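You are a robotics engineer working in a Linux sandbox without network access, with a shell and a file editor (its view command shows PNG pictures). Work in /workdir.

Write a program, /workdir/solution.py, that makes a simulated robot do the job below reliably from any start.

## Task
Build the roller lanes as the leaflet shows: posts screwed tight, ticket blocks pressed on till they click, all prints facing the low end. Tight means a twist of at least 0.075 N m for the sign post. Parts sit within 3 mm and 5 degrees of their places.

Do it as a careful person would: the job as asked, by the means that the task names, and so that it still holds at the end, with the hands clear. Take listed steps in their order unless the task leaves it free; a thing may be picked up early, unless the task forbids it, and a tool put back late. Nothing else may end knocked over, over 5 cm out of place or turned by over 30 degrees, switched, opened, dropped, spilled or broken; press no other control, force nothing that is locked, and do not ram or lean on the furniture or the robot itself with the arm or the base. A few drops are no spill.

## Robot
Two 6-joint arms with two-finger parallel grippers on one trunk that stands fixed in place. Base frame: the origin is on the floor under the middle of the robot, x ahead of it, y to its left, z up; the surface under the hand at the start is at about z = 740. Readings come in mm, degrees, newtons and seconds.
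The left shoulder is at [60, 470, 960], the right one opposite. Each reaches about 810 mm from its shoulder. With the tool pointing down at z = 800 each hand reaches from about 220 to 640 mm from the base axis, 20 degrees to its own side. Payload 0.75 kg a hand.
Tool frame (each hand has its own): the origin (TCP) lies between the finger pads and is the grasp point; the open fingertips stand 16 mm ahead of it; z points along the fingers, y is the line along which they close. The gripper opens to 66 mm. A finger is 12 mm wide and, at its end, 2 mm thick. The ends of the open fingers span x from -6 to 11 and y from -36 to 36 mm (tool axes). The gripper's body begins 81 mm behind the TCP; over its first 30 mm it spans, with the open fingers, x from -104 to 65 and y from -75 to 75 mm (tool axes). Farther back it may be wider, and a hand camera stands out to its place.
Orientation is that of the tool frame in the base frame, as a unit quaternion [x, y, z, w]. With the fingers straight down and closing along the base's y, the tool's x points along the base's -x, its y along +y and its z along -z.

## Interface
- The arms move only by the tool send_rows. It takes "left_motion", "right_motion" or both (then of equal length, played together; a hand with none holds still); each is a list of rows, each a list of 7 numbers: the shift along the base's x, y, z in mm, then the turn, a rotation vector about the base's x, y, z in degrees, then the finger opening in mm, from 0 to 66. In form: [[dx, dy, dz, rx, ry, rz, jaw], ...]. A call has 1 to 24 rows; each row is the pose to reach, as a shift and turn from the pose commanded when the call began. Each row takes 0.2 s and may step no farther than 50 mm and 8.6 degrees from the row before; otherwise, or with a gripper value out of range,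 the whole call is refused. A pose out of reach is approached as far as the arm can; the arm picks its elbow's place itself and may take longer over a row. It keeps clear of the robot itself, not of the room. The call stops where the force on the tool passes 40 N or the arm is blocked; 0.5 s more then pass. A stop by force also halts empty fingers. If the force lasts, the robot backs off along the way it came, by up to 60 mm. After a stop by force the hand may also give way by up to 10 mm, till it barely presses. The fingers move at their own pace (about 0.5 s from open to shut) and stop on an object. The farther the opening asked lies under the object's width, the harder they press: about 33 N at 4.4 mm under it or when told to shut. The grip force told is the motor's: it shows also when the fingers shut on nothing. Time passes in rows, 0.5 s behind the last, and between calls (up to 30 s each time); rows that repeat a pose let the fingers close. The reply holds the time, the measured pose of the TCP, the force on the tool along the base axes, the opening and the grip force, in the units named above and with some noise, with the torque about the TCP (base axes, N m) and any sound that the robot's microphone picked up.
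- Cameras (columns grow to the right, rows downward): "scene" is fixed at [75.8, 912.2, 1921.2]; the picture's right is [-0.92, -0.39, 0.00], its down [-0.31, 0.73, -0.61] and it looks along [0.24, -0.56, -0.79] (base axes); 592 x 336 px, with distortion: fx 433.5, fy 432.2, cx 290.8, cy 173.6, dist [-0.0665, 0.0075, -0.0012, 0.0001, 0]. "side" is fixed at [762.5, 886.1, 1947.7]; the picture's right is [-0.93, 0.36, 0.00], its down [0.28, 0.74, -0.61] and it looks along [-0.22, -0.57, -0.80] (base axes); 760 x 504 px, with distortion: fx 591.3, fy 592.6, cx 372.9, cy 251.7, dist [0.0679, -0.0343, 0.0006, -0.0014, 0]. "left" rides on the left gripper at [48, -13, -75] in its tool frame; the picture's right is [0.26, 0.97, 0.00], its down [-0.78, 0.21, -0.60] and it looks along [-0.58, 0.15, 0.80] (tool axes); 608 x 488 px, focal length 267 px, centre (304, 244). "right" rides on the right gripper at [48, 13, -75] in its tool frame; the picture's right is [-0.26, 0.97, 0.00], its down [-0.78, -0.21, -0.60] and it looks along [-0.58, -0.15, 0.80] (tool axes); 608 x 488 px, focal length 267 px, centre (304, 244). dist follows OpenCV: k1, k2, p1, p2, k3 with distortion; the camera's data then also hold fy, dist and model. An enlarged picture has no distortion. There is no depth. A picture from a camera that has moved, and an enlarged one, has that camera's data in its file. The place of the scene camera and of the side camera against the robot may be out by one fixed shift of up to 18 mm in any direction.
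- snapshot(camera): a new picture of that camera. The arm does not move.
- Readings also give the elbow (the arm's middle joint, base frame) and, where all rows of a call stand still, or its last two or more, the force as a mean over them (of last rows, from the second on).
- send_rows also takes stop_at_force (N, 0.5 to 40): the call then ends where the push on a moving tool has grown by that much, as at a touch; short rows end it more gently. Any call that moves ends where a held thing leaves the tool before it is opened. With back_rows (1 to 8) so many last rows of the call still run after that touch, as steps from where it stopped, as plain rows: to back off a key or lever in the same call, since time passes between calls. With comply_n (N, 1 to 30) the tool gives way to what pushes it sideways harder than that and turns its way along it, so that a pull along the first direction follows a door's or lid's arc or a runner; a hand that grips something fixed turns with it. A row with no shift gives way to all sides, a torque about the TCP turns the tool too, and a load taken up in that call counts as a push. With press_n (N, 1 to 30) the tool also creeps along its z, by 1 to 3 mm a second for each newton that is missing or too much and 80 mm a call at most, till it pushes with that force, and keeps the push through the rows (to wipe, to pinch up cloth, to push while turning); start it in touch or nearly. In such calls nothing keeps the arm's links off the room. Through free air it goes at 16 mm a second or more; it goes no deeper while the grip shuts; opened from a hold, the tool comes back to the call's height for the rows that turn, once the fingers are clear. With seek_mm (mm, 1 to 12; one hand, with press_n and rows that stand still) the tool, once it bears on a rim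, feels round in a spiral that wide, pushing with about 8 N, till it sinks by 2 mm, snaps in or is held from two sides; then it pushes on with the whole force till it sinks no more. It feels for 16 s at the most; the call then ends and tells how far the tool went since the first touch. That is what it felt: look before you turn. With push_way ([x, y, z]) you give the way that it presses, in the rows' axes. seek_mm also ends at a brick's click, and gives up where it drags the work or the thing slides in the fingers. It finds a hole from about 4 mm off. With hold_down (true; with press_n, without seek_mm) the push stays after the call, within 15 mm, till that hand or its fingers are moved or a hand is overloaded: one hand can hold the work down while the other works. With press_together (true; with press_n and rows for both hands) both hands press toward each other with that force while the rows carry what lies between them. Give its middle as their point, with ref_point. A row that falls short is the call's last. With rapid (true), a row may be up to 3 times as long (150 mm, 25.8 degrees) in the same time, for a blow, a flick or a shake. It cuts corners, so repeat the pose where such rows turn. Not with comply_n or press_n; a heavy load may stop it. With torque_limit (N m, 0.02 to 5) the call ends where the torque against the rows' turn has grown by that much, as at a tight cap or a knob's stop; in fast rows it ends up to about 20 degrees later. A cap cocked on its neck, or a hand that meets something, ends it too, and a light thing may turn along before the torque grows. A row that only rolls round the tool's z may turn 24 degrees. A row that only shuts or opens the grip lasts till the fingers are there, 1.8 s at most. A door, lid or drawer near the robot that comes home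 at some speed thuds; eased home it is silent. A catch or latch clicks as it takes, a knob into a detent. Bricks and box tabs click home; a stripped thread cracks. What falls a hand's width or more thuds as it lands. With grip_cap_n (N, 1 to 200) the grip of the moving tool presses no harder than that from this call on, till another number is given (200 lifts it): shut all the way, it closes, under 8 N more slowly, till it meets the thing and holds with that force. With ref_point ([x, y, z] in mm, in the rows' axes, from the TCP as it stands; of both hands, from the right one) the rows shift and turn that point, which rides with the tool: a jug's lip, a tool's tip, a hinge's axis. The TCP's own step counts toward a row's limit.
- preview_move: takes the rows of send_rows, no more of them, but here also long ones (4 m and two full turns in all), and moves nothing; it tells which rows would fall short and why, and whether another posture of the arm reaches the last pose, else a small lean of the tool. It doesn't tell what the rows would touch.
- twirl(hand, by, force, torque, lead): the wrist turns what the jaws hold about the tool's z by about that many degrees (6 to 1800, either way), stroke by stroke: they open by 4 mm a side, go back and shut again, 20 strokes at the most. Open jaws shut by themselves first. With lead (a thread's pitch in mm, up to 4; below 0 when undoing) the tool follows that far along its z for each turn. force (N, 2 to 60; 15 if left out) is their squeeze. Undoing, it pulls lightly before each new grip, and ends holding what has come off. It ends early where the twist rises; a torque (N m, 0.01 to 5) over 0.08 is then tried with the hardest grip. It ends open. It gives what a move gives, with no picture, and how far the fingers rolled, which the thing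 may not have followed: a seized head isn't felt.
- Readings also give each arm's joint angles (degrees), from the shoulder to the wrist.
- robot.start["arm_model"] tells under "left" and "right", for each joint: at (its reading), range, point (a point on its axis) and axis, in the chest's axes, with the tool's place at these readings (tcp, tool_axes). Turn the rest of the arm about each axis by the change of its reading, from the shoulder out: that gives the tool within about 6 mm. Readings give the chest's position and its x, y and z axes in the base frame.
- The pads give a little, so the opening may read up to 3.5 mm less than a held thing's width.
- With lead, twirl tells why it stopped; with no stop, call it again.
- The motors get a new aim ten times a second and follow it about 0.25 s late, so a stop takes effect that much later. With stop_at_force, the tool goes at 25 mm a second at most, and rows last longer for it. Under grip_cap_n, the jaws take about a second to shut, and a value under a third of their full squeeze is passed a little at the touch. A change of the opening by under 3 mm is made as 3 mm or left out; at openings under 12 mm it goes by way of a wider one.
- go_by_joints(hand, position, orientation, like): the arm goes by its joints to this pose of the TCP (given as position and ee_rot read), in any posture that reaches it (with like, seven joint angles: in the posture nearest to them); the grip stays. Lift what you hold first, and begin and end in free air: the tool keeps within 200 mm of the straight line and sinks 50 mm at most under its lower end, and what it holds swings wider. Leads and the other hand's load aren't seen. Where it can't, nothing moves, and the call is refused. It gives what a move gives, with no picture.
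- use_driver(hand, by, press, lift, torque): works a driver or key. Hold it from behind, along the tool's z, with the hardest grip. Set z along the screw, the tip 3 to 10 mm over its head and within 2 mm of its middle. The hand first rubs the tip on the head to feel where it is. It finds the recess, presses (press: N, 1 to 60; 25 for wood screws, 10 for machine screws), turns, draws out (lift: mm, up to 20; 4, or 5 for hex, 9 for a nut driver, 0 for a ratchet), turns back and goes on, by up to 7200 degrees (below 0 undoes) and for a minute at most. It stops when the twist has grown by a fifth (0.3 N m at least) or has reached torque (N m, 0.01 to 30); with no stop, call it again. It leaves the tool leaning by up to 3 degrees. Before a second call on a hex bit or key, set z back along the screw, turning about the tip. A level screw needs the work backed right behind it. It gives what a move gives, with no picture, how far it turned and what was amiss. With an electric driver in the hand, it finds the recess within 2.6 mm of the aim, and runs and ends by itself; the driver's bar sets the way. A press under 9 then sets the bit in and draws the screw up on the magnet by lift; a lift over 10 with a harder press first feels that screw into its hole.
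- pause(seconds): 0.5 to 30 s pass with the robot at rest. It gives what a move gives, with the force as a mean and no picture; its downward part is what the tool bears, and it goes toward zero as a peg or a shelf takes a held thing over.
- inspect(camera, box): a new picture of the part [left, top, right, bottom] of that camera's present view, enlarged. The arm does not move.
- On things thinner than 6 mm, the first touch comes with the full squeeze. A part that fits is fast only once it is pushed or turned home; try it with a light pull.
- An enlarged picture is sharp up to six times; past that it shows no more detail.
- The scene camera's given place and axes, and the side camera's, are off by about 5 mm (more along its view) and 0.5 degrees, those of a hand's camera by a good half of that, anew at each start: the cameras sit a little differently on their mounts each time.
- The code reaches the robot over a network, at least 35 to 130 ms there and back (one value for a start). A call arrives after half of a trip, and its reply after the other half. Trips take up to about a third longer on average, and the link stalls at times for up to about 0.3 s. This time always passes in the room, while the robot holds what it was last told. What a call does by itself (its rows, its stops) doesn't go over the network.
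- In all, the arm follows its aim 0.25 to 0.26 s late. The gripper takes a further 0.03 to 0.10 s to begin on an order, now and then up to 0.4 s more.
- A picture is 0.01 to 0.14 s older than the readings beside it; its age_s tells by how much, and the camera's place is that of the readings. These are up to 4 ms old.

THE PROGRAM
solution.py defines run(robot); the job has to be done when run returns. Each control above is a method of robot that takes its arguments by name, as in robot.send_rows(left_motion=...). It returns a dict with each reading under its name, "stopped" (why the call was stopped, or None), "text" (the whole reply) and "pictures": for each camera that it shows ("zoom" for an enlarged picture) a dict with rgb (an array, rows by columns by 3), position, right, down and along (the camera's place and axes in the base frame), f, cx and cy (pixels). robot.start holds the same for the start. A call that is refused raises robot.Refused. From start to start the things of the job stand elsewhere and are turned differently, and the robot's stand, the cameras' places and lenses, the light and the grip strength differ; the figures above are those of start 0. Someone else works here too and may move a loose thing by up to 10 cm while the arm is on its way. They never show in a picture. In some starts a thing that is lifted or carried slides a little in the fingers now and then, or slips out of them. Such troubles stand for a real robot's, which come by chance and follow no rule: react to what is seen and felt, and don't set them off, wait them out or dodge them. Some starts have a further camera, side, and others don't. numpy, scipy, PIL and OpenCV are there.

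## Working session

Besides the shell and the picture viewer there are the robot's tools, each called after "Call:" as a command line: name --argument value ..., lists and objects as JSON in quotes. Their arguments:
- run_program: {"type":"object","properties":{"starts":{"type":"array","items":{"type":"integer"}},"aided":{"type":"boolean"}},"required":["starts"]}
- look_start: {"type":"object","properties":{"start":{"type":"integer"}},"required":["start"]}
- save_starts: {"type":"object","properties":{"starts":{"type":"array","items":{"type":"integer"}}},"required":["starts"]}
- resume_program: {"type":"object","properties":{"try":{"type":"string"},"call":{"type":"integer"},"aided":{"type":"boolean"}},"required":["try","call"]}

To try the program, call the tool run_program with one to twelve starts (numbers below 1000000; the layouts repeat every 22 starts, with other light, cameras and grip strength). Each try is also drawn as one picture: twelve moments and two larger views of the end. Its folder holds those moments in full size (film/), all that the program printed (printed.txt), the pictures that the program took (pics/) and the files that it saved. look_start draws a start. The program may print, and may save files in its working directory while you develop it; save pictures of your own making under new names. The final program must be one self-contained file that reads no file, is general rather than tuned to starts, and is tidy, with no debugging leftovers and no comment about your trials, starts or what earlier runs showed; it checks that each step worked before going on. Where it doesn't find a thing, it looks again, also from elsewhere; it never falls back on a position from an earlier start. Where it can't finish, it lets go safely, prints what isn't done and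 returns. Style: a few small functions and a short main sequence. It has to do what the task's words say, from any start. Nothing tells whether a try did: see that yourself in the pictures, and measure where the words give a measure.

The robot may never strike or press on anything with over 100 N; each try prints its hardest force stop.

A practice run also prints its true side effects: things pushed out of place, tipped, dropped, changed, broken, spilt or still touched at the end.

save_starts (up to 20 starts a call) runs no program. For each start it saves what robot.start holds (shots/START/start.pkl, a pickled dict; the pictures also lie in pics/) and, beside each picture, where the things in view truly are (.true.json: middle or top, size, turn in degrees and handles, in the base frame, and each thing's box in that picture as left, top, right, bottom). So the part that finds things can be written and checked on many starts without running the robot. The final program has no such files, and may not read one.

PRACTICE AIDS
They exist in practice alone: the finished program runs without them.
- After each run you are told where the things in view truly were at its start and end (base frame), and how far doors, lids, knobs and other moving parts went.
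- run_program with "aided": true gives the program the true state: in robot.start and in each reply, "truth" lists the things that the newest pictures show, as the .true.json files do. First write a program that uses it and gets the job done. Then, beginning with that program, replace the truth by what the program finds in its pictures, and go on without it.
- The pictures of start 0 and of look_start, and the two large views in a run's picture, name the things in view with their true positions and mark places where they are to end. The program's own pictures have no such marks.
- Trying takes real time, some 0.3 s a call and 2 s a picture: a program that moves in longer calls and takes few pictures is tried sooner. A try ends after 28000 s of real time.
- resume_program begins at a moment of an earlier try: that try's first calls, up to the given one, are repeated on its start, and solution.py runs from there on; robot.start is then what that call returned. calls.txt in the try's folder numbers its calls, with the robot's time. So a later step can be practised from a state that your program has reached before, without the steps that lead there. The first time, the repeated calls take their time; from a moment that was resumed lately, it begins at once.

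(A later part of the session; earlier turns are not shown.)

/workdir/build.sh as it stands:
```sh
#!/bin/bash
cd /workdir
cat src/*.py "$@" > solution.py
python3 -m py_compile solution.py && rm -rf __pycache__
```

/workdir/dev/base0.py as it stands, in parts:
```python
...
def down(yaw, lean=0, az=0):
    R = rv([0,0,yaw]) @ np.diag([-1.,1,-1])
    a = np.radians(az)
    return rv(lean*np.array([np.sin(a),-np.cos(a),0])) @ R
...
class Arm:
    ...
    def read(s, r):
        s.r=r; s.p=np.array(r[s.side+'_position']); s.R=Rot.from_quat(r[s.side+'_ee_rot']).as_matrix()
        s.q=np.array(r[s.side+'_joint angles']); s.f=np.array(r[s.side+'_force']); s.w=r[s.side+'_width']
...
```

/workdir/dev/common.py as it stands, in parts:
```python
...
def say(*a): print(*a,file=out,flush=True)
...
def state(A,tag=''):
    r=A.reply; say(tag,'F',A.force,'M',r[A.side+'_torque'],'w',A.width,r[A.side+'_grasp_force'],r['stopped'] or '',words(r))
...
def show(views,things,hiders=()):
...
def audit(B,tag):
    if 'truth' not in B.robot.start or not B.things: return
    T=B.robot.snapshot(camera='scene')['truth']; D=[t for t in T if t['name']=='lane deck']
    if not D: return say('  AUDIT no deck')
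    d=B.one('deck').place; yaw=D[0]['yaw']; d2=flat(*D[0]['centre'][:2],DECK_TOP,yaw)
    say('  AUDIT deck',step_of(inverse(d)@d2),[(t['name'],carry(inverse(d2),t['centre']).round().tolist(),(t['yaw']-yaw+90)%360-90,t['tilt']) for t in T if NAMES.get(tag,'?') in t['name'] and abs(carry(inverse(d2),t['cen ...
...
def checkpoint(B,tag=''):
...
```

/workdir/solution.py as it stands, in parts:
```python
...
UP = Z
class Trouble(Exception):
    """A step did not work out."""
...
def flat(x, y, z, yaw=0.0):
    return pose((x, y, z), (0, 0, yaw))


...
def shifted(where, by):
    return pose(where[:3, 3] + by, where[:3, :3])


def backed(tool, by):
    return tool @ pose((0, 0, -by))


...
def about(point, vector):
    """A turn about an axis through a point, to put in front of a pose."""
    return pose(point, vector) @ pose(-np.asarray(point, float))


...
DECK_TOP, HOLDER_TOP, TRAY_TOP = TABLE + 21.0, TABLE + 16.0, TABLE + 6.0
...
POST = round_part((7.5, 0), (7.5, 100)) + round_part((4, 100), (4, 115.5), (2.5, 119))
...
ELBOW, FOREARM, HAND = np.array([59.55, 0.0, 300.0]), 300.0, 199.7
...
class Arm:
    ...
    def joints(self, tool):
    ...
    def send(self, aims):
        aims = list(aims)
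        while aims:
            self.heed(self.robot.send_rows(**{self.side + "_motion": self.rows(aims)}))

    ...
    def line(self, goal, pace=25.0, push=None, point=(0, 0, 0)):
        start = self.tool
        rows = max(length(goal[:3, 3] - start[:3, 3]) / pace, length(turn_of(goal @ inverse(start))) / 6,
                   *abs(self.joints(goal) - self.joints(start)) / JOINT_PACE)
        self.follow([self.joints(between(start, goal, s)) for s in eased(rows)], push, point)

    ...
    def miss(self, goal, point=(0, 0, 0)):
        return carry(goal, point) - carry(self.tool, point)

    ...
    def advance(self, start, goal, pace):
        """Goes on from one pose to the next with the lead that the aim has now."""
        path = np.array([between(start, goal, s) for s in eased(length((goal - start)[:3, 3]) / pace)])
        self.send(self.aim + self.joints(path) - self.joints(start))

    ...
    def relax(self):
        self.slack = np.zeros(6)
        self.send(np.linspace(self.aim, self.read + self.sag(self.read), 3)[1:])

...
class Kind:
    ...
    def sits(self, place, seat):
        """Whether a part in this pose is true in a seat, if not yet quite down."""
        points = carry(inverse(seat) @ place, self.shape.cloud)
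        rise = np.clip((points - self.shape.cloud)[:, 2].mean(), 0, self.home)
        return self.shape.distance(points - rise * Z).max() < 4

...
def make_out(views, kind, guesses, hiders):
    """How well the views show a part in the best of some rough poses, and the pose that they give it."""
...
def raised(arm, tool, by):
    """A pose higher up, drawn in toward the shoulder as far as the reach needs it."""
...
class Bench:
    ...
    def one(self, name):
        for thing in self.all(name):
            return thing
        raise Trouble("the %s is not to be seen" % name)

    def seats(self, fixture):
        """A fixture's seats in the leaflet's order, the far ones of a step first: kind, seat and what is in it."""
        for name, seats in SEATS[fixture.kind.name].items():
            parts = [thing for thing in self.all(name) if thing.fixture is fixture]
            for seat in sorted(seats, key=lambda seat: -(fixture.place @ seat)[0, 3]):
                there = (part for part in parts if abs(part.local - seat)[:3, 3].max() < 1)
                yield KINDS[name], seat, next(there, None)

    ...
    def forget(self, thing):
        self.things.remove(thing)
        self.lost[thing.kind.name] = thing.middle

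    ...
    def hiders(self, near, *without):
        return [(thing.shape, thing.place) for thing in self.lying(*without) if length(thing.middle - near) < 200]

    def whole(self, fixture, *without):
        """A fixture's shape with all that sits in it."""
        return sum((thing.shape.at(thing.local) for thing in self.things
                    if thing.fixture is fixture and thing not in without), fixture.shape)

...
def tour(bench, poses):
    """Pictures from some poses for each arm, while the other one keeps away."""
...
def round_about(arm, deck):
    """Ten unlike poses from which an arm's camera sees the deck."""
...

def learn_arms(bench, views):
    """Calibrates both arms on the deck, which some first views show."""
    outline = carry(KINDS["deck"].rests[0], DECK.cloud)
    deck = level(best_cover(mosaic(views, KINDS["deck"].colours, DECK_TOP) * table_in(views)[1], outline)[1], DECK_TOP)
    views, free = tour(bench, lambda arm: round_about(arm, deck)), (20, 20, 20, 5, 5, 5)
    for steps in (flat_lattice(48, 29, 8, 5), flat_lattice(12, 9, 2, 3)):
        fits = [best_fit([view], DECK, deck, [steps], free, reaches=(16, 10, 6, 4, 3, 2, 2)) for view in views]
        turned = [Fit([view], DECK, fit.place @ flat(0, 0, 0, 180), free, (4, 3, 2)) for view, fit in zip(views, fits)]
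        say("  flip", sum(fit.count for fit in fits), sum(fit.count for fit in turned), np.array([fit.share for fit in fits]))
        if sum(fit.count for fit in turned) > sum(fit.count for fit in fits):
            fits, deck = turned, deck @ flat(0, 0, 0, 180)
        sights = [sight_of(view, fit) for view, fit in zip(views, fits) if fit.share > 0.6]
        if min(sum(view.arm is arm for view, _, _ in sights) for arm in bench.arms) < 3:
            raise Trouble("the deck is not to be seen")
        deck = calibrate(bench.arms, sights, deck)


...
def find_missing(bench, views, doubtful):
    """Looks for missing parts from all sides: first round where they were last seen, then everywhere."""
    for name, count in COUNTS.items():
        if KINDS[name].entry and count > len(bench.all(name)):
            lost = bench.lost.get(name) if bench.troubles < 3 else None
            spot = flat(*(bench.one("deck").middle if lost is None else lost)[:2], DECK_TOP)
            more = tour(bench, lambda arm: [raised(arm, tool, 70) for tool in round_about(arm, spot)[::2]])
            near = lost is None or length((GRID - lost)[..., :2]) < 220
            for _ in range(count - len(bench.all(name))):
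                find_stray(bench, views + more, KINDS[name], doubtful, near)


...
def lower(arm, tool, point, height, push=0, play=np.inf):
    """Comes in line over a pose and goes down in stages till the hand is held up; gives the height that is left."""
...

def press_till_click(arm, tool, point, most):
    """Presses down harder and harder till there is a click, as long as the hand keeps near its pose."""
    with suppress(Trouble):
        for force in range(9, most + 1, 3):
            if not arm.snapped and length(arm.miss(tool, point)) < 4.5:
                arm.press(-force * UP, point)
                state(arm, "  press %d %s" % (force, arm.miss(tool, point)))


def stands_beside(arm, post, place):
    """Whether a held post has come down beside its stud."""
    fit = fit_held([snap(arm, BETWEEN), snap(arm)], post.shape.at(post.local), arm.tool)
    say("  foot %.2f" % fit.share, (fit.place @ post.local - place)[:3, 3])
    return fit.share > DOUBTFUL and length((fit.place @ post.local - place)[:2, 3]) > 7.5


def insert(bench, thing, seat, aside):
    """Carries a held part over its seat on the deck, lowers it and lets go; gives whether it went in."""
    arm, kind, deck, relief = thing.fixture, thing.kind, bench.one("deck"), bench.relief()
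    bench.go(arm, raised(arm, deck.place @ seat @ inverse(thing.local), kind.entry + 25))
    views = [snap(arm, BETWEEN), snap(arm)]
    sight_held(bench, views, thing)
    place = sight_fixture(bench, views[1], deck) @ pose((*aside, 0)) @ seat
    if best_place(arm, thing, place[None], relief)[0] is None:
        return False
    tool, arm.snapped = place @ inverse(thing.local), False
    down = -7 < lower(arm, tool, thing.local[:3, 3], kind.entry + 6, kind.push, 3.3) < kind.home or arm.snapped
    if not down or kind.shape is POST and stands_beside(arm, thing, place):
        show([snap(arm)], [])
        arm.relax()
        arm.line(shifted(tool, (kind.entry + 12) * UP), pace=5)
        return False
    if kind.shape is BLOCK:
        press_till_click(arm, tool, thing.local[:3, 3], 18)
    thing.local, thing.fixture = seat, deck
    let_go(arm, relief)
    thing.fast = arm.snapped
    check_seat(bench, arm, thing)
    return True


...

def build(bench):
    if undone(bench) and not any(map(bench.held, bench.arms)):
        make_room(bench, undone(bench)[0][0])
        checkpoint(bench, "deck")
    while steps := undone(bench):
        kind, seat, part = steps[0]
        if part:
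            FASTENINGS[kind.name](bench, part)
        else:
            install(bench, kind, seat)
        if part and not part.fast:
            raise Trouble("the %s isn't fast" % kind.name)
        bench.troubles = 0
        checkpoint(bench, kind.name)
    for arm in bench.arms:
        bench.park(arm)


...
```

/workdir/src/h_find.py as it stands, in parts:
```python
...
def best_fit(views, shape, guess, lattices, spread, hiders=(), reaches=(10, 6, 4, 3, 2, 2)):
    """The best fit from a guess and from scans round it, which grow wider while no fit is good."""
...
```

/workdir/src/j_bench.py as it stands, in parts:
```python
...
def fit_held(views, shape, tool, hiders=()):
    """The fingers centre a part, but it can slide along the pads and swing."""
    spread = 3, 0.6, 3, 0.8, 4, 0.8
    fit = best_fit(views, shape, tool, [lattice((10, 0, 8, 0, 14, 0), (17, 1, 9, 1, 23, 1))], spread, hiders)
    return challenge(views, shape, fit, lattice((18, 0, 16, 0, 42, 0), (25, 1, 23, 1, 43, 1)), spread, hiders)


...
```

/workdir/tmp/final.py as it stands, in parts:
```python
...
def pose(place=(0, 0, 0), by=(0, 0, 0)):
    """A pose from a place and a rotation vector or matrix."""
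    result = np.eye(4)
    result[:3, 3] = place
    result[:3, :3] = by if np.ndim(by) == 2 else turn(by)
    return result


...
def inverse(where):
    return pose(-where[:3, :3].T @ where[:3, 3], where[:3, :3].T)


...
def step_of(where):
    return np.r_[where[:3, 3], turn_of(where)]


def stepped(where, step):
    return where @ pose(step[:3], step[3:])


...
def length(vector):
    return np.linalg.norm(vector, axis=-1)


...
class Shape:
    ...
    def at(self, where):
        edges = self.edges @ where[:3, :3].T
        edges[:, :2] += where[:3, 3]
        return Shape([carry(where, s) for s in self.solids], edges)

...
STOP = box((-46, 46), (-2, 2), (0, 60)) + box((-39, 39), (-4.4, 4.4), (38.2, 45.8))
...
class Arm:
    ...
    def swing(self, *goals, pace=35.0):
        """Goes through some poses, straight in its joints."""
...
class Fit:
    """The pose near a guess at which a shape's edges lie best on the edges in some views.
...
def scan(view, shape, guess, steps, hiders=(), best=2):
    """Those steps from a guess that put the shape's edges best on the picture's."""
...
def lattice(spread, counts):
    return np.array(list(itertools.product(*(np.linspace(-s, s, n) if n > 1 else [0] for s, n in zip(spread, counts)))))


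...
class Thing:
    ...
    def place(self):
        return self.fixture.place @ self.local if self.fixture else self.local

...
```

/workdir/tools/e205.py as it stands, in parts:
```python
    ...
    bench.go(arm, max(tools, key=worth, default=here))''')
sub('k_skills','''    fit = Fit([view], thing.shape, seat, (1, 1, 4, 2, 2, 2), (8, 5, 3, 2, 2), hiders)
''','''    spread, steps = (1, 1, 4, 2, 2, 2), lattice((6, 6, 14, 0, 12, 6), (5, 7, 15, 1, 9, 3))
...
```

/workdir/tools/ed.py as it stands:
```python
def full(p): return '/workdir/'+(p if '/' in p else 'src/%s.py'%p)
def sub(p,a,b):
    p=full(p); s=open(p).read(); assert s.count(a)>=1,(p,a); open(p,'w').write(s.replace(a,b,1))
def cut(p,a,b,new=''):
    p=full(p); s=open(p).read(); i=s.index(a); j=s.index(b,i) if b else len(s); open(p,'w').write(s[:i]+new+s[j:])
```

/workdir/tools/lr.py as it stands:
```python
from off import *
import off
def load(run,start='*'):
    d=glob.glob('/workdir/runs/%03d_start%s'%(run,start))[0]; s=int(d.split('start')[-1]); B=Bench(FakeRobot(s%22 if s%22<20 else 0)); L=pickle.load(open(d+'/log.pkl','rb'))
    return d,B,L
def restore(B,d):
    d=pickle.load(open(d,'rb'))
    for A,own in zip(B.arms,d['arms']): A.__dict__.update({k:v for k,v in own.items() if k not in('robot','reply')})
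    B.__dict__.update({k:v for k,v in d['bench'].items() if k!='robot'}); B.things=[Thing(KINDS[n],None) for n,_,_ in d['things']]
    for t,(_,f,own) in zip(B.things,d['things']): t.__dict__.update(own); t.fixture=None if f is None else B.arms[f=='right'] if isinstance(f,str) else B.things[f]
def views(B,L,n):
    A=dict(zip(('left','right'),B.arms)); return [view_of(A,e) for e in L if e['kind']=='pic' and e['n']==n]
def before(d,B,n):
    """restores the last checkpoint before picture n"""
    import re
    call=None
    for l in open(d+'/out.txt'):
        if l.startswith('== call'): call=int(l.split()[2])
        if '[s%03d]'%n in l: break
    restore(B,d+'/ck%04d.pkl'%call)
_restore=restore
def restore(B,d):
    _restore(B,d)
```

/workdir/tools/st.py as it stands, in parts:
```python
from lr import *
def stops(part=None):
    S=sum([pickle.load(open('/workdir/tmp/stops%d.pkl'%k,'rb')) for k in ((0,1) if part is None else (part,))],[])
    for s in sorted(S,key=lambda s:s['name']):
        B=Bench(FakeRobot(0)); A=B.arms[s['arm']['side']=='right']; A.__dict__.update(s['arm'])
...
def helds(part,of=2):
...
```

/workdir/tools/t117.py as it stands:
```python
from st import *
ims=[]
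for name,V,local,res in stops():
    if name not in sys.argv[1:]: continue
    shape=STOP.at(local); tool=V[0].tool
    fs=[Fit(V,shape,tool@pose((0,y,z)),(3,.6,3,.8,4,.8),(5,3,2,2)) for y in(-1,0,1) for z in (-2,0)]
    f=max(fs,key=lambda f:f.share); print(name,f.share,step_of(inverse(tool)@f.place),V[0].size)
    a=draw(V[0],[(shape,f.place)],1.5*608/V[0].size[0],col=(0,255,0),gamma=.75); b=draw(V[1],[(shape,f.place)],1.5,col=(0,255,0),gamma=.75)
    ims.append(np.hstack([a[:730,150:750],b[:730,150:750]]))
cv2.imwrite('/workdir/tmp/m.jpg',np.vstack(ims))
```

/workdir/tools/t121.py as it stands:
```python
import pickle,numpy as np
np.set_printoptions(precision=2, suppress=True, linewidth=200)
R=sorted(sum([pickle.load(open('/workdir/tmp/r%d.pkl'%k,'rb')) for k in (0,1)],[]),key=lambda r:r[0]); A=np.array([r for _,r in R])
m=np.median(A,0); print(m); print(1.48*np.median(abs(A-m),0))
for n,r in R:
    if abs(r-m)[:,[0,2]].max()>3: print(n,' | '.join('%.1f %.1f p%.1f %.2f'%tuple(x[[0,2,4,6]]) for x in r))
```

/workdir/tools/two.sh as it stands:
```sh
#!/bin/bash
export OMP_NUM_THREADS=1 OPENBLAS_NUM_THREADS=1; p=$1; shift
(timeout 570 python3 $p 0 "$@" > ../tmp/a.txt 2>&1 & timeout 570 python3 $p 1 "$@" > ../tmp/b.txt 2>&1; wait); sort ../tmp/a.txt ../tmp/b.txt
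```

```bash
cd /workdir; cp src/c_parts.py tmp/c_parts_new.py; cp bak/src_r44/c_parts.py src/c_parts.py; cd tools; ./two.sh t120.py; python3 t121.py; cp ../tmp/c_parts_new.py ../src/c_parts.py; python3 t117.py 041_82_125 044_104_107
```

```text
[[ 0.15 -0.16  1.72  0.3  -0.15 -0.06  0.81]
 [ 0.11 -0.13  1.75  0.4  -0.2  -0.07  0.82]
 [ 0.23 -0.12  1.8   0.24 -0.22 -0.06  0.8 ]
 [ 0.21 -0.1   1.8   0.22 -0.28 -0.07  0.82]]
[[1.01 0.56 1.39 0.65 0.69 0.25 0.08]
 [0.89 0.59 1.4  0.77 0.68 0.26 0.08]
 [1.02 0.59 1.43 0.67 0.77 0.26 0.09]
 [0.78 0.61 1.36 0.68 0.64 0.26 0.07]]
037_60_160 4.9 8.9 p6.7 0.62 | -0.5 6.4 p0.3 0.64 | 6.7 8.6 p6.7 0.60 | 0.0 3.3 p-5.6 0.56
037_63_106 0.7 4.9 p0.0 0.90 | 0.7 4.9 p0.0 0.90 | 0.7 4.9 p0.0 0.89 | 0.7 4.9 p0.0 0.89
037_63_114 0.9 -3.2 p0.7 0.69 | 0.3 -2.7 p0.9 0.68 | -4.5 -3.3 p2.5 0.69 | 0.4 -2.8 p1.0 0.68
037_84_111 -1.4 -6.6 p-8.7 0.50 | -0.0 -2.4 p-4.3 0.49 | 0.1 -4.7 p-7.6 0.48 | -0.1 -2.6 p-4.6 0.49
037_84_116 -1.8 1.0 p-1.4 0.86 | -1.8 1.0 p-1.4 0.86 | -3.1 1.2 p-0.3 0.82 | -1.2 1.6 p-0.3 0.86
038_62_2 1.3 -4.6 p-8.5 0.50 | 1.6 -1.5 p-4.3 0.50 | 1.3 -4.8 p-8.7 0.48 | 1.3 -4.8 p-8.7 0.48
039_115_112 0.5 -3.5 p2.6 0.72 | 0.5 -3.5 p2.6 0.72 | 0.6 -3.5 p2.7 0.69 | 0.6 -3.5 p2.7 0.69
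039_115_117 -0.1 -1.3 p0.3 0.72 | 0.4 -1.1 p-1.1 0.86 | 0.4 -1.2 p0.7 0.72 | 0.4 -1.1 p-1.1 0.87
041_77_112 -1.6 7.3 p-0.8 0.65 | -0.4 2.8 p-1.0 0.67 | -0.8 5.8 p-3.7 0.69 | -0.0 1.0 p-0.1 0.69
041_80_107 -0.1 -2.7 p-0.1 0.74 | -0.1 -2.7 p-0.1 0.74 | -0.1 -2.8 p-0.1 0.78 | -0.1 -2.8 p-0.1 0.78
041_82_125 1.7 8.9 p-3.5 0.64 | 1.7 8.9 p-3.5 0.64 | 2.7 7.5 p-6.2 0.63 | 2.7 7.5 p-6.2 0.63
042_85_117 2.5 -7.5 p-5.2 0.77 | 2.5 -7.5 p-5.2 0.77 | 1.7 -10.2 p0.6 0.73 | -0.2 2.9 p2.2 0.73
042_88_121 0.3 -1.3 p-5.0 0.72 | -1.1 1.5 p-0.5 0.73 | 0.4 -1.3 p-5.1 0.74 | 0.4 -1.3 p-5.1 0.74
042_92_96 -0.2 -5.8 p-0.7 0.76 | -0.2 -5.8 p-0.7 0.76 | -0.2 -5.9 p-0.8 0.77 | -0.2 -5.9 p-0.8 0.77
043_90_103 0.6 11.3 p-0.8 0.77 | 0.3 0.1 p0.5 0.72 | 0.7 5.9 p-0.8 0.63 | 0.3 0.2 p0.6 0.71
043_96_126 1.5 -11.7 p1.3 0.66 | 1.0 7.2 p-1.7 0.73 | 1.4 -11.5 p1.8 0.65 | 1.1 7.4 p-1.6 0.67
044_101_104 -0.2 -2.1 p-0.6 0.80 | -0.2 -2.1 p-0.6 0.80 | -0.1 -1.8 p-0.6 0.79 | -0.1 -1.2 p-0.5 0.80
044_104_107 -0.4 10.9 p-1.5 0.71 | -0.3 2.7 p-0.2 0.79 | -0.5 11.1 p-1.2 0.68 | -0.4 2.8 p0.0 0.82
044_104_118 -1.5 5.9 p-0.9 0.84 | 0.1 -0.5 p-0.6 0.91 | -1.5 5.9 p-1.0 0.84 | 0.1 -0.5 p-0.5 0.92
044_105_101 0.8 -1.8 p1.6 0.78 | 0.8 -1.8 p1.6 0.78 | 0.8 -1.9 p1.6 0.74 | 0.9 0.6 p-0.2 0.74
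044_105_106 0.6 -1.2 p-1.2 0.86 | 0.5 -1.3 p-1.4 0.86 | -0.9 -2.2 p-3.3 0.88 | 0.4 -1.2 p-1.4 0.86
041_82_125 0.49330357142857145 [ 0.09 -0.85 -3.57 -0.4   3.2   0.37] [608 488]
044_104_107 0.7876857749469215 [-0.43 -1.23 -2.68 -0.6  -0.15  0.21] [608 488]
```

View /workdir/tmp/m.jpg

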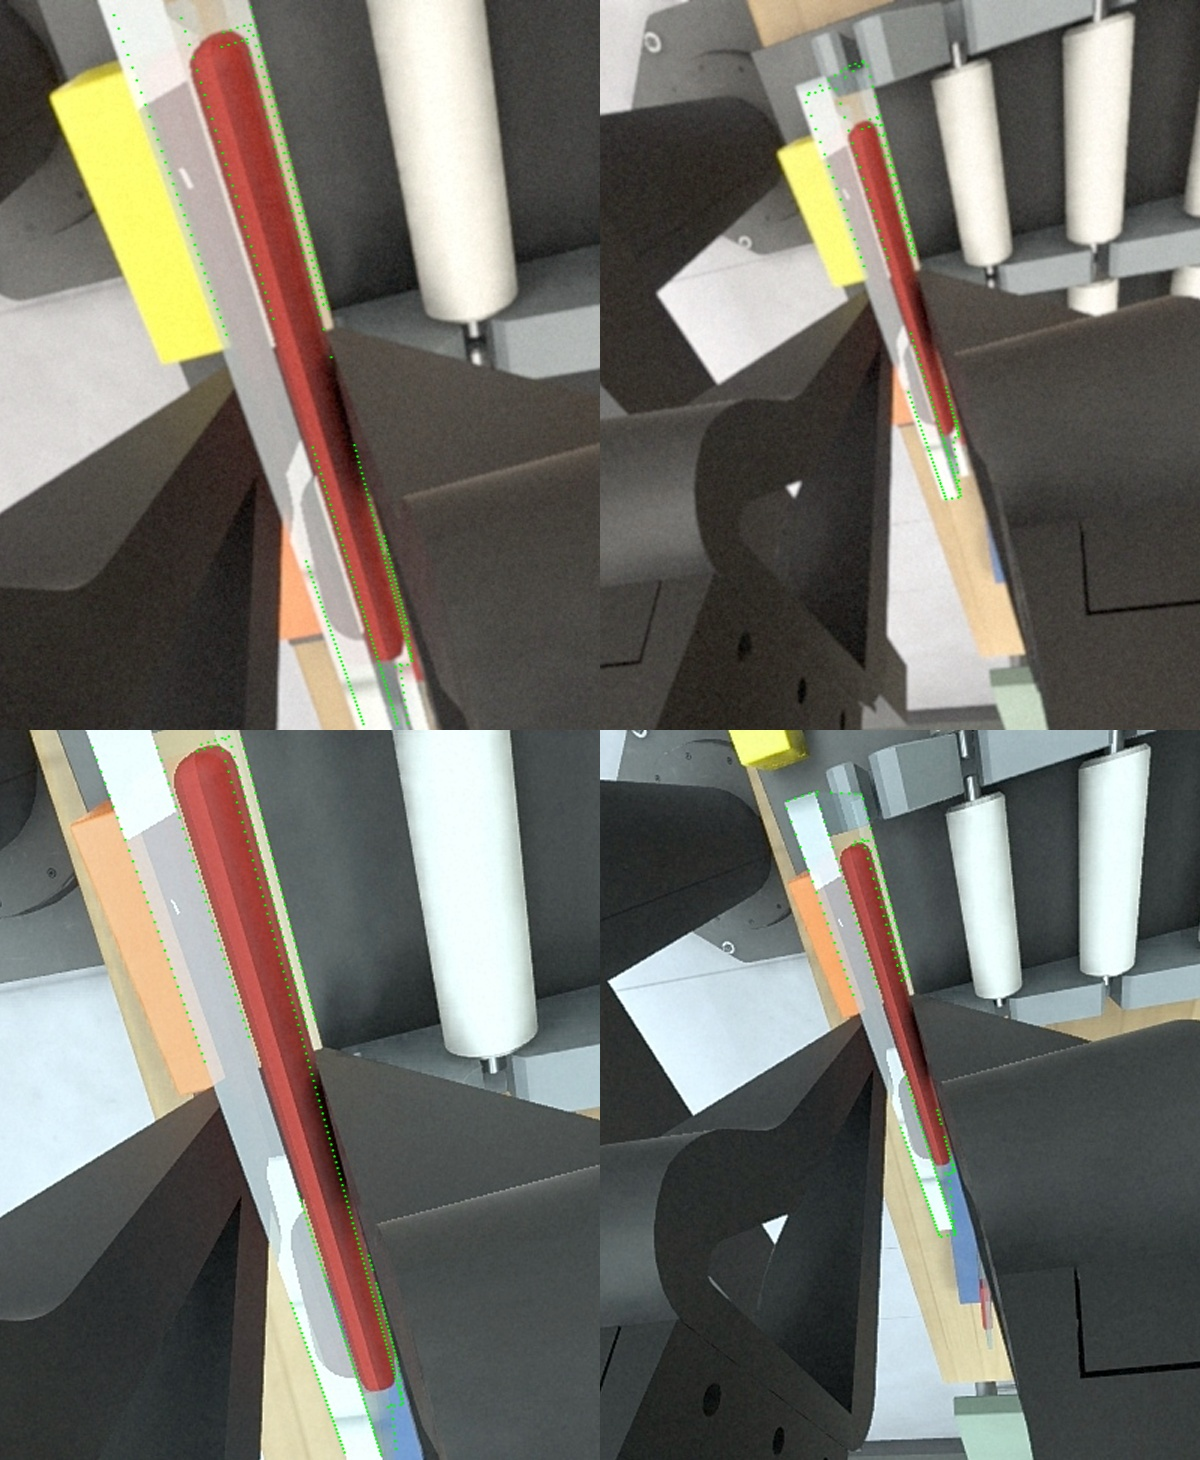

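```bash
cd /workdir/tools; cat > t120.py <<'E'
from st import *
spread = 3, 0.6, 3, 0.8, 4, 0.8
R=[]
NEAR=lattice((1.5,2,3,2,0,0),(3,11,5,7,1,1))
for name,V,local,res in stops(int(sys.argv[1])):
    tool=V[0].tool; r=[]; shape=STOP.at(local)
    best=lambda fits:max(fits, key=lambda fit: fit.count * fit.share / max(length((fit.place - tool)[:3, 3]) + 22, 25))
    old=[best_fit(V, shape, tool, [lattice((10, 0, 8, 0, 14, 0), (17, 1, 9, 1, 23, 1))], spread)]
    a=[Fit(V,shape,stepped(tool,np.array([0,k,-1.5,k,0,0])),spread,(5,3,2,2)) for k in (-2,-1,0,1,2)]
    b=[Fit(V,shape,s,spread,(5,3,2,2)) for s in scan(V[-1],shape,tool,NEAR,(),3)]
    c=[Fit(V,shape,s,spread,(5,3,2,2)) for s in scan(V[0],shape,tool,NEAR,(),3)]
    for f in (best(old+a),best(old+b),best(old+c),best(old+a+b+c)): r.append(np.r_[step_of(inverse(local)@inverse(tool)@f.place@local@pose((0,0,42)))-[0,0,42,0,0,0],f.share])
    R.append((name,np.array(r)))
pickle.dump(R,open('/workdir/tmp/r%s.pkl'%sys.argv[1],'wb'))
E
./two.sh t120.py; python3 t121.py
```

```text
[[ 0.17 -0.1   1.62  0.25 -0.12 -0.07  0.84]
 [ 0.32 -0.08  1.59  0.2  -0.17 -0.1   0.84]
 [ 0.4  -0.06  1.78  0.24 -0.15 -0.11  0.84]
 [ 0.35 -0.08  1.75  0.2  -0.19 -0.1   0.84]]
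[[0.67 0.55 1.19 0.79 0.45 0.27 0.06]
 [0.97 0.59 1.29 0.75 0.48 0.31 0.06]
 [0.95 0.6  1.27 0.81 0.45 0.29 0.06]
 [0.94 0.58 1.19 0.75 0.48 0.29 0.06]]
037_63_114 0.2 -3.5 p2.7 0.79 | 0.2 -3.5 p2.7 0.79 | 0.2 -3.5 p2.7 0.79 | 0.2 -3.5 p2.7 0.79
037_78_134 0.6 -1.3 p-0.7 0.74 | 0.7 -1.7 p-0.3 0.74 | 0.6 -1.3 p-0.6 0.74 | 0.7 -1.7 p-0.3 0.74
039_115_112 0.3 -3.8 p2.4 0.68 | 0.6 -1.9 p0.7 0.72 | 0.3 -3.8 p2.4 0.68 | 0.6 -1.9 p0.7 0.72
039_115_117 -0.2 -1.4 p0.0 0.79 | 1.3 -1.0 p-0.4 0.88 | 1.4 -0.9 p-0.2 0.89 | 1.4 -0.9 p-0.2 0.89
040_74_125 -0.8 -4.1 p4.5 0.53 | 1.5 2.8 p-0.7 0.75 | 1.5 3.2 p-0.7 0.75 | 1.5 2.8 p-0.7 0.75
042_88_121 -0.1 1.4 p-0.6 0.74 | -1.8 1.5 p-0.7 0.76 | 0.4 -1.3 p-5.2 0.75 | -1.8 1.5 p-0.7 0.76
042_92_96 -0.2 -5.8 p-0.8 0.82 | -0.2 -5.5 p-0.7 0.82 | -0.2 -5.5 p-0.7 0.82 | -0.2 -5.5 p-0.7 0.82
043_98_143 -1.2 -1.8 p0.7 0.58 | -1.6 -1.5 p-1.0 0.76 | -1.6 -1.5 p-1.0 0.76 | -1.6 -1.5 p-1.0 0.76
044_101_104 -0.1 -1.6 p-0.6 0.84 | -0.1 -1.6 p-0.6 0.84 | -0.1 -1.6 p-0.6 0.84 | -0.1 -1.6 p-0.6 0.84
044_105_101 0.8 -1.9 p1.7 0.78 | 0.7 -2.4 p0.9 0.79 | 0.7 -2.3 p1.1 0.79 | 0.7 -2.4 p0.9 0.79
044_105_106 -0.9 -2.4 p-3.3 0.88 | -1.1 -2.5 p-2.9 0.80 | 0.8 -2.2 p-3.4 0.87 | -1.1 -2.5 p-2.9 0.80
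```

```bash
cd /workdir/tools; python3 - <<'E'
from ed import *
sub('j_bench','''    """The fingers centre a part, but it can slide along the pads and swing."""
    spread = 3, 0.6, 3, 0.8, 4, 0.8
    fit = best_fit(views, shape, tool, [lattice((10, 0, 8, 0, 14, 0), (17, 1, 9, 1, 23, 1))], spread, hiders)
''','''    """The fingers centre a part, but it can slide along the pads and swing; the less so, the likelier."""
    spread = 3, 0.6, 3, 0.8, 4, 0.8
    starts = scan(views[-1], shape, tool, lattice((1.5, 2, 3, 2, 0, 0), (3, 11, 5, 7, 1, 1)), hiders, 3)
    fits = [Fit(views, shape, start, spread, (5, 3, 2, 2), hiders) for start in starts]
    fits.append(best_fit(views, shape, tool, [lattice((10, 0, 8, 0, 14, 0), (17, 1, 9, 1, 23, 1))], spread, hiders))
    fit = max(fits, key=lambda fit: fit.count * fit.share / max(length((fit.place - tool)[:3, 3]) + 22, 25))
''')
E
cat > t116.py <<'E'
from st import *
import off
N=0; spread = 3, 0.6, 3, 0.8, 4, 0.8
for name,kind,V,local,res in helds(int(sys.argv[1])+int(sys.argv[2]),4):
    shape=kind.shape.at(local); tool=V[0].tool; t=time.time(); N+=1
    c=fit_held(V,shape,tool); sc=step_of(inverse(tool)@c.place); sa=np.array(res[2:8])
    if abs(sa-sc).max()>3.5 or abs(c.share-res[0])>.12: print(name,kind.name,'was %.2f %d'%tuple(res[:2]),sa.round(1),'new %.2f %d'%(c.share,c.count),sc.round(1),flush=True)
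print(N)
E
time ./two.sh t116.py 0
```

```text
040_69_2 header was 0.85 63 [-0.6  0.5 -0.4  0.  -0.  -0.1] new 0.99 74 [ 1.6  0.6  0.8  0.3 -0.2 -0.2]
040_69_43 rail was 0.61 282 [-1.   0.4  0.6 -0.9  1.4 -0.4] new 0.61 358 [-3.9  0.5 -3.9 -0.6  2.2 -0.2]
040_71_118 orange block was 1.00 43 [-0.  -0.   0.6 -0.1 -0.4  0.2] new 1.00 93 [ 0.5  0.  -0.4 -0.1 -4.6  0.2]
040_74_106 orange block was 0.92 353 [ 5.4  0.8 -5.5  2.3 -1.5  0.1] new 0.83 324 [ 0.6  0.6 -1.5  2.2  4.   0.2]
040_74_136 header was 0.98 126 [ 5.  -0.3 -5.7 -0.  -0.7  0.3] new 0.90 155 [ 1.8 -1.1 -1.7 -0.5  0.5  0.1]
040_74_138 header was 0.91 195 [16.3 -0.1  4.3  5.5 -0.1 -0.8] new 0.97 190 [ 4.5  0.9 11.  -2.  -0.5  0.5]
040_74_24 rail was 0.57 279 [ 0.2  0.  -0.3  2.   0.3  1. ] new 0.81 532 [-1.  -1.  -0.1 -0.  -0.6 -0.2]
040_75_12 header was 0.77 81 [-0.1 -0.1  0.2  0.  -1.  -0.2] new 0.87 102 [-0.9 -0.3  5.2 -0.3  1.3 -0.5]
041_72_111 header was 0.94 74 [ 1.   1.5 -4.2  1.2  0.8 -0.2] new 0.93 76 [ 0.1  0.5 -0.2  0.2  0.7  0. ]
041_72_88 orange block was 0.80 247 [ 0.1  0.4  0.  -0.  -0.  -0.7] new 0.86 267 [-0.3  1.7 -3.7  2.1  0.6 -0.7]
041_74_120 header was 0.84 171 [ 7.5  0.1  3.7  3.7 -0.6 -1.1] new 0.88 172 [ 6.4  0.6  8.9 -2.9 -0.7  0. ]
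041_74_133 header was 0.78 174 [-6.2  1.2  1.4 -0.   3.6 -2. ] new 0.97 222 [-6.2  1.2  1.1  0.2  3.7 -2. ]
041_81_50 roller was 0.87 193 [-0.1 -0.2  0.   0.1  0.3 -0.2] new 0.86 220 [-1.2 -0.2 -3.7  0.  -0.3 -0.2]
041_81_6 post was 0.94 188 [-0.9 -0.1  1.4  0.1  1.6 -0.1] new 0.95 253 [-0.4 -0.  -2.6  0.   1.3 -0.1]
042_100_16 orange block was 0.37 42 [ 9.6  0.8 -9.  -0.1  0.2 -0.4] new 0.47 48 [ 0.1  1.8 -0.5  0.7 -0.  -0.3]
042_100_2 yellow block was 0.57 45 [  0.1   0.5   8.   -0.4 -11.7   0.3] new 0.79 95 [ -0.7   0.9 -11.4   1.8  -0.7   0.3]
042_106_139 orange block was 0.13 10 [ 1.9  0.1 -6.5 -0.  -9.1 -0.2] new 0.18 16 [ 2.  -2.4  0.2  2.4 -1.3 -0.2]
042_89_2 yellow block was 0.91 90 [-3.9  0.1  5.5 -0.4  8.5  0.6] new 1.00 101 [ 0.4  0.6 -0.  -0.1 -1.5 -0.1]
043_106_134 orange block was 1.00 94 [-0.2  0.3 -2.1 -0.8 -4.   1.4] new 1.00 41 [-0.4  1.  -2.  -1.2 -0.4  1. ]
043_106_146 stop was 0.63 85 [ 0.3  0.2  0.3 -0.2  1.3  0.4] new 0.75 126 [-3.8  0.4 -5.8 -0.2  2.7  0.8]
043_106_92 yellow block was 0.87 303 [ 0.5  0.5  0.7 -1.1 -3.3 -0.8] new 0.90 309 [-2.2  0.3  2.4  2.   0.8  0.6]
043_90_103 stop was 0.72 175 [ 1.2  1.4 -8.9  1.6  5.3  0.1] new 0.76 296 [ 2.3  0.  -0.6  0.8 -0.7 -0.5]
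043_96_106 orange block was 0.93 368 [ 3.4  0.9 -3.4  1.6 -0.1  0.1] new 0.95 362 [-0.8  0.9 -3.2  1.6 -0.4  0. ]
043_96_126 stop was 0.79 201 [ 0.3  0.9 -8.5  0.1  0.9  0.5] new 0.85 340 [ 1.7 -0.6 -1.9 -1.1  0.3  0.4]
043_97_92 yellow block was 0.87 231 [ 2.6  1.  -2.8  1.9  0.3  0.5] new 0.87 234 [-0.6 -0.7  3.   2.9  0.5  0.9]
044_102_87 orange block was 0.63 267 [-1.2  0.2  0.3 -0.5  1.3  0.3] new 0.80 344 [-1.1 -0.   0.5 -2.2 -0.4 -0.5]
240
244
real	5m10.582s
user	8m9.457s
sys	1m16.651s
```

```bash
cd /workdir; cat src/l_fasten.py; sed -n 1,200p src/a_geom.py | grep -A3 '^def ' | grep -v '^--' | head -90
```

```text
# ---------------------------------------------------------------- fastening

def hover(bench, arm, tool, by):
    """Goes over a pose near the deck and gives how the deck is shifted as seen from there."""
    deck = bench.one("deck")
    before = deck.place
    bench.park(bench.other(arm))
    arm.grip(66)
    bench.go(arm, raised(arm, backed(tool, 15), by))
    return sight_fixture(bench, snap(arm), deck) @ inverse(before)


def press_home(bench, block):
    """Presses a ticket block on with the finger tips."""
    relief = bench.relief()
    for arm, tool, tip in pokes(bench.arms, carry(block.place, 32 * Z)):
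        if relief.admits(shifted(tool, 3 * UP), 0):
            break
    else:
        raise Trouble("no hand can press on the %s" % block.kind.name)
    tool, arm.snapped = hover(bench, arm, tool, 40) @ tool, False
    arm.grip(0)
    perched = lower(arm, tool, tip, 7) > 4
    press_till_click(arm, tool, tip, 30)
    arm.relax()
    withdraw(arm)
    block.fast = arm.snapped
    if perched and not block.fast:
        take_off(bench, block, shifted(block.place, 4 * UP))
    if not block.fast:
        bench.forget(block)


def strokes(arm, post, relief):
    """The runs of tool poses in which an arm can turn a post clockwise, with their costs."""
    for tilt in range(-50, 51, 10):
        tools = post.place @ spins(-Z, 8) @ pose((0, 0, 72), (180, 0, 0)) @ pose(by=tilt * Y) @ pose((-2.5, 0, -6))
        rolls, costs = arm.joints(tools)[:, 5], strain(arm, tools)
        smooth = abs(rolls - np.roll(rolls, 1)) < 30
        good = smooth & [cost < 3 and relief.admits(tool, 30) for cost, tool in zip(costs, tools)]
        for first in range(len(tools)):
            run = (first + np.arange(np.cumprod(np.roll(good, -first))[:22].sum())) % len(tools)
            if len(run) > 4:
                yield costs[run].mean() + 20 / len(run), arm, tools[run]


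def screw(bench, post):
    """Turns a post down its stud, stroke by stroke, till the twist says that it is tight."""
    relief = bench.relief(post)
    options = [stroke for arm in bench.arms for stroke in strokes(arm, post, relief)]
    if not options:
        raise Trouble("no hand can turn the post")
    _, arm, stroke = min(options, key=lambda option: option[0])
    say("stroke", arm.side, len(stroke), angle(stroke[0, :3, 2], -UP))
    count, twists, lead = len(stroke), [], np.zeros(6)
    stroke = hover(bench, arm, stroke[count // 2], 55) @ stroke
    path, strokes_per_turn = arm.joints(stroke), 45 / (count - 1)
    arm.grip(34)
    arm.line(stroke[count // 2], pace=10)
    arm.follow(path[count // 2:])
    back, forth = np.reshape(arm.aims([*path[::-1], *path] * 2)[2 * count:], (2, count, 6))
    push = [arm.effort(q, -2 * UP, (0, 0, 0)) for q in path]
    for _ in range(round(9 * strokes_per_turn)):
        arm.send(back + lead)
        lead += 0.6 * (path[0] - arm.offsets - arm.read)
        start = arm.miss(stroke[0]) #dev
        if length(arm.miss(stroke[0]) * [1, 1, 0.4]) > 2:
            say("  empty", start)
            arm.send(forth + lead)
            continue
        arm.grip(0)
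        arm.send(forth + lead + push)
        if not 11 < arm.width < 17 or length(arm.miss(stroke[-1])) > 9:
            raise Trouble("the fingers are not true on the post")
        twists.append(arm.reply[arm.side + "_torque"][2])
        state(arm, "  stroke %d %s %s" % (8 * len(twists) * (count - 1), start, arm.miss(stroke[-1])))
        arm.grip(34)
        turns = len(twists) / strokes_per_turn
        if turns > 7 or turns > 3.6 and np.median(twists[-3:]) > np.median(twists[:round(2 * strokes_per_turn)]) + 0.07:
            post.fast = True
            break
    withdraw(arm)
    check_seat(bench, arm, post)


FASTENINGS = {"post": screw, "yellow block": press_home, "orange block": press_home}


# ---------------------------------------------------------------- moving the deck

DECK_GYRATION = 110


def working_poses(bench):
    """For each open seat the tool poses, in the deck's frame, that can fill it when its turn comes, and their costs."""
    deck = bench.one("deck")
    built = [deck]
    for kind, seat, there in bench.seats(deck):
        if not there:
            relief = Relief(built, TABLE)
            ks = [k for k, tool in enumerate(deck.place @ seat @ kind.grips)
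                  if tool[2, 2] < -0.4 and relief.admits(tool, kind.opening(k, 7)) and kind.fits(k)]
            yield seat @ kind.grips[ks], kind.costs[ks], kind.entry + 15
        built.append(Thing(kind, seat, deck))


def sweep(start, end):
    return filled(cells(np.vstack([carry(where, DECK.solids[0]) for where in (start, end)])))


def best_spot(bench):
    """The pose near its own in which the deck's hardest seat is easiest to fill and far parts have room."""
    deck = bench.one("deck")
    here, poses = deck.place, list(working_poses(bench))
    standing = heights(bench.all("mat") + bench.all("holder"), bench.ground) > TABLE
    blocked = grown(np.uint8(standing | (bench.table == 0)), 5) * (1 - sweep(here, here))
    far = [thing for thing in bench.loose() if length((thing.middle - bench.nearer(thing).shoulder)[:2]) > 660]

    def hardest(where):
        gaps = [DECK.distance(carry(inverse(where) @ thing.place, thing.shape.cloud)).min() for thing in far]
        seats = [min((strain(arm, shifted(where, 6 * X) @ tools, lift) + costs).min() for arm in bench.arms)
                 for tools, costs, lift in poses]
        return max([*seats, 6 - min(gaps, default=60) / 10])

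    best, askance = (hardest(here) - 2, here), (yaw_of(here) + 45) % 90 - 45
    for step in sorted(itertools.product(range(-130, -20, 6), range(-96, 97, 12), (0, -askance)), key=length):
        there, toll = shifted(here @ flat(0, 0, 0, step[2]), (*step[:2], 0)), length(step) / 80
        if toll + 1 < best[0] and not (blocked * sweep(here, there)).any():
            best = min(best, (hardest(there) + toll, there), key=lambda spot: spot[0])
    say("spot", hardest(here), best[0], step_of(here), step_of(best[1]))
    return best[1]


def take_hold(bench, peg, part, by):
    """Pinches a peg of the deck or the part on it, if possible with the jaws closing along the pull; gives the arm."""
    deck = bench.one("deck")
    relief = Relief([thing for thing in bench.lying() if thing is not (part or deck)], bench.ground)
    if part:
        ks = [k for k in np.flatnonzero(part.kind.costs == 0) if part.kind.fits(k)]
        tools, width = part.place @ part.kind.grips[ks], part.kind.widths[0]
    else:
        foot, width = carry(deck.place, peg), 8
        tools = np.array([tiptoe(foot + turn(toward * UP) @ (-2, 0, 2), toward + flip, lean, toward)[0]
                          for toward in range(0, 360, 15) for flip in (0, 180) for lean in (15, 25, 35, 45)])
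    costs = [strain(arm, tools, 40) + strain(arm, pose(by) @ tools) + 2 * abs(tools[:, 1, 1]) for arm in bench.arms]
    for side, n in cheapest(np.array(costs), 2 * DEAR):
        if all(relief.admits(tool, width + 16) for tool in (tools[n], backed(tools[n], 50))):
            arm = bench.arms[side]
            close_on(arm, hover(bench, arm, backed(tools[n], 35), 20) @ tools[n], width + 16, width, "deck")
            return arm
    raise Trouble("no hand can take hold of the deck")


def dragged(deck, peg, by):
    """Where the deck comes to lie when a peg is drawn along the table: it trails like a cart."""
    for _ in range(4):
        lever = deck[:3, :3] @ peg
        swing = np.degrees(np.cross(lever, by / 4) / (DECK_GYRATION ** 2 + lever @ lever))
        deck = shifted(about(carry(deck, peg), swing) @ deck, by / 4)
    return deck


def astray(deck, goal):
    return length(carry(deck - goal, DECK.solids[0])).mean()


def pull_deck(bench, goal):
    """Draws the deck a hand's width toward a pose, by the near peg that suits this best."""
    deck, pull = bench.one("deck"), np.zeros(3)
    stage = between(deck.place, goal, 1 / np.ceil(astray(deck.place, goal) / 45))
    pegs = [(seat[:3, 3], part) for kind, seat, part in bench.seats(deck)
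            if kind.name in FASTENINGS and (not part or part.fast)]
    pegs = sorted(pegs, key=lambda peg: carry(deck.place, peg[0])[0])[:2]
    (peg, part), by = min(itertools.product(pegs, lattice((48, 48, 0), (25, 25, 1))),
                          key=lambda way: astray(dragged(deck.place, way[0][0], way[1]), stage))
    if length(by) < 8:
        return
    arm = take_hold(bench, peg, part, by)
    start = arm.tool
    for share in (0.25, 0.5, 0.75, 1, 1, 1, 1, 1):
        tool = shifted(start, share * by)
        if length(arm.miss(tool)[:2]) > 3:
            arm.line(tool, 5, pull)
            pull += 0.4 * arm.miss(tool) * [1, 1, 0]
            state(arm, "  pull %s %s" % (arm.miss(tool), pull))
    arm.relax()
    deck.local = dragged(deck.place, peg, -arm.miss(start) * [1, 1, 0])
    arm.grip(arm.width + 17)
    arm.line(backed(arm.tool, 50), pace=10)
    arm.grip(66)
    arm.line(raised(arm, arm.tool, 70))
    sight_fixture(bench, snap(arm), deck)
    say("  pulled", peg, by, step_of(deck.place), astray(deck.place, goal))


def hemmed_in(bench, thing):
    """Whether a loose part would be hard to take once the unit stands."""
    deck = bench.one("deck")
    unit_parts = [Thing(kind, seat, deck) for kind, seat, _ in bench.seats(deck) if kind.name != "header"]
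    relief = Relief(unit_parts + [other for other in bench.things if not other.kind.entry], bench.ground)
    takes = [Takes(arm, thing, relief, True) for arm in bench.arms]
    return not any(take.grip(n, k) for take in takes for n, k in cheapest(take.costs, 2.5))


def make_room(bench, needed):
    """Clears away stray parts that aren't needed next, and brings the deck and the loose parts within easy reach."""
    for thing in bench.loose():
        if thing.stray and thing.kind is not needed:
            move_aside(bench, thing)
    if any(thing.stray for thing in bench.things):
        return
    deck, goal = bench.one("deck"), best_spot(bench)
    way = grown(sweep(deck.place, goal) * (1 - grown(sweep(deck.place, deck.place), 4)), 24)
    for thing in bench.loose():
        if (way * (heights([thing]) > TABLE)).any():
            move_aside(bench, thing, avoid=way)
    for _ in range(5):
        if astray(deck.place, goal) > 14:
            pull_deck(bench, goal)
    for thing in sorted(bench.loose(), key=lambda thing: thing.middle[0]):
        if hemmed_in(bench, thing):
            move_aside(bench, thing)
def turn(vector):
    return Rotation.from_rotvec(np.radians(vector)).as_matrix()


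def turn_of(matrix):
    return np.degrees(Rotation.from_matrix(matrix[..., :3, :3]).as_rotvec())


def pose(place=(0, 0, 0), by=(0, 0, 0)):
    """A pose from a place and a rotation vector or matrix."""
    result = np.eye(4)
    result[:3, 3] = place
def flat(x, y, z, yaw=0.0):
    return pose((x, y, z), (0, 0, yaw))


def yaw_of(where):
    return np.degrees(np.arctan2(where[1, 0], where[0, 0]))


def inverse(where):
    return pose(-where[:3, :3].T @ where[:3, 3], where[:3, :3].T)


def carry(where, points):
    return np.asarray(points, float) @ where[:3, :3].T + where[:3, 3]


def shifted(where, by):
    return pose(where[:3, 3] + by, where[:3, :3])


def backed(tool, by):
    return tool @ pose((0, 0, -by))


def step_of(where):
    return np.r_[where[:3, 3], turn_of(where)]


def stepped(where, step):
    return where @ pose(step[:3], step[3:])


def between(a, b, share):
    return pose(a[:3, 3] + share * (b[:3, 3] - a[:3, 3]), turn(share * turn_of(b @ inverse(a))) @ a[:3, :3])


def length(vector):
    return np.linalg.norm(vector, axis=-1)


def unit(vector):
    return np.asarray(vector) / np.maximum(length(vector), 1e-9)[..., None]


def angle(a, b):
    return np.degrees(np.arccos(np.clip(unit(a) @ unit(b), -1, 1)))


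def about(point, vector):
    """A turn about an axis through a point, to put in front of a pose."""
    return pose(point, vector) @ pose(-np.asarray(point, float))

def pointing(place, heading, lean=0.0, toward=0.0):
    """A tool pose: fingers down, camera looking along heading, fingers leaning toward a bearing."""
    upright = turn((0, 0, heading)) @ np.diag([-1.0, 1.0, -1.0])
    return pose(place, turn(turn((0, 0, toward)) @ [0, -lean, 0]) @ upright)
```

```bash
cd /workdir/tools; python3 - <<'E'
from ed import *
sub('k_skills','''def press_till_click(''','''def jiggle(arm, way, height):
    """Swings the wrist to and fro along a way, ever wider, till a held part slips off an edge; then goes down."""
    here, aim = arm.tool, arm.aim
    swing = arm.joints(about(backed(here, HAND)[:3, 3], np.cross(here[:3, 2], way)) @ here) - arm.joints(here)
    for degrees in (0.7, -0.7, 1.3, -1.3, 2, -2, 0):
        arm.send(np.linspace(arm.aim, aim + degrees * swing, 5)[1:])
        state(arm, "    jiggle %.1f %.1f %s" % (degrees, -arm.miss(here) @ way, arm.miss(here)))
        if arm.miss(here)[2] > 2:
            arm.send([aim + degrees / 2 * swing])
            return arm.advance(here, shifted(here, -height * UP), 3)


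def press_till_click(''')
sub('k_skills','''    down = -7 < lower(arm, tool, thing.local[:3, 3], kind.entry + 6, kind.push, 3.3) < kind.home or arm.snapped
    if not down or kind.shape is POST and stands_beside(arm, thing, place):
''','''    left = lower(arm, tool, thing.local[:3, 3], kind.entry + 6, kind.push, 3.3)
    if kind.shape is STOP and 7 < left < 22:
        jiggle(arm, place[:3, 0], left - 3)
        state(arm, "  jiggled %s" % arm.miss(tool, thing.local[:3, 3]))
    elif not (-7 < left < kind.home or arm.snapped) or kind.shape is POST and stands_beside(arm, thing, place):
''')
sub('m_main','''def build(bench):''','''def check_unit(bench):
    """Looks at the finished unit from all sides; a part that has left its seat since counts as lost."""
    deck = bench.one("deck")
    views = look_round(bench, deck.middle)
    for kind, _, part in bench.seats(deck):
        score, place = make_out(views, kind, [part.place], bench.hiders(part.middle, part))
        say("  check", kind.name, "%.2f" % score, kind.sits(place, part.place), step_of(inverse(part.place) @ place))
        if not (part.fast or score > -9):
            bench.forget(part)
    show(views[::4], [(bench.whole(deck), deck.place)])
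    if undone(bench):
        raise Trouble("the %s has left its seat" % undone(bench)[0][0].name)


def build(bench):''')
sub('m_main','''        checkpoint(bench, kind.name)
''','''        checkpoint(bench, kind.name)
    check_unit(bench)
''')
sub('j_bench','''def learn_arms(''','''def look_round(bench, point):
    spot = flat(*point[:2], DECK_TOP)
    return tour(bench, lambda arm: [raised(arm, tool, 70) for tool in round_about(arm, spot)[::2]])


def learn_arms(''')
sub('j_bench','''            spot = flat(*(bench.one("deck").middle if lost is None else lost)[:2], DECK_TOP)
            more = tour(bench, lambda arm: [raised(arm, tool, 70) for tool in round_about(arm, spot)[::2]])
''','''            more = look_round(bench, bench.one("deck").middle if lost is None else lost)
''')
E
cd ..; cat > dev/stoptest.py <<'E'
_undone=undone
def undone(B): return [s for s in _undone(B) if s[0].name in('rail','stop')]
def check_unit(B): pass
def hemmed_in(B,t): return False
class Out(Exception): pass
_insert=insert; _let_go=let_go
def no_go(arm,relief): raise Out()
def insert(B,thing,seat,aside):
    global let_go
    if thing.kind.name=='stop' and not getattr(thing,'tried',0):
        arm=thing.fixture; thing.tried=1
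        for dx in (2.2,-2.2,3.5,-3.5,0):
            say('TRIAL',dx); let_go=no_go; keep=[]
            _sf=sight_fixture
            def sf(*a): keep.append(thing.local); return _sf(*a)
            globals()['sight_fixture']=sf
            try: _insert(B,thing,seat,(dx,0))
            except Out:
                thing.local,thing.fixture=keep[0],arm
                audit(B,'stop'); arm.relax(); arm.line(shifted(arm.tool,60*UP),pace=5)
            finally: let_go=_let_go; globals()['sight_fixture']=_sf
            audit(B,'rail')
    return _insert(B,thing,seat,aside)
E
./build.sh dev/common.py dev/stoptest.py; python3 -c "import ast;ast.parse(open('solution.py').read())"
```

```text
(no output)
```

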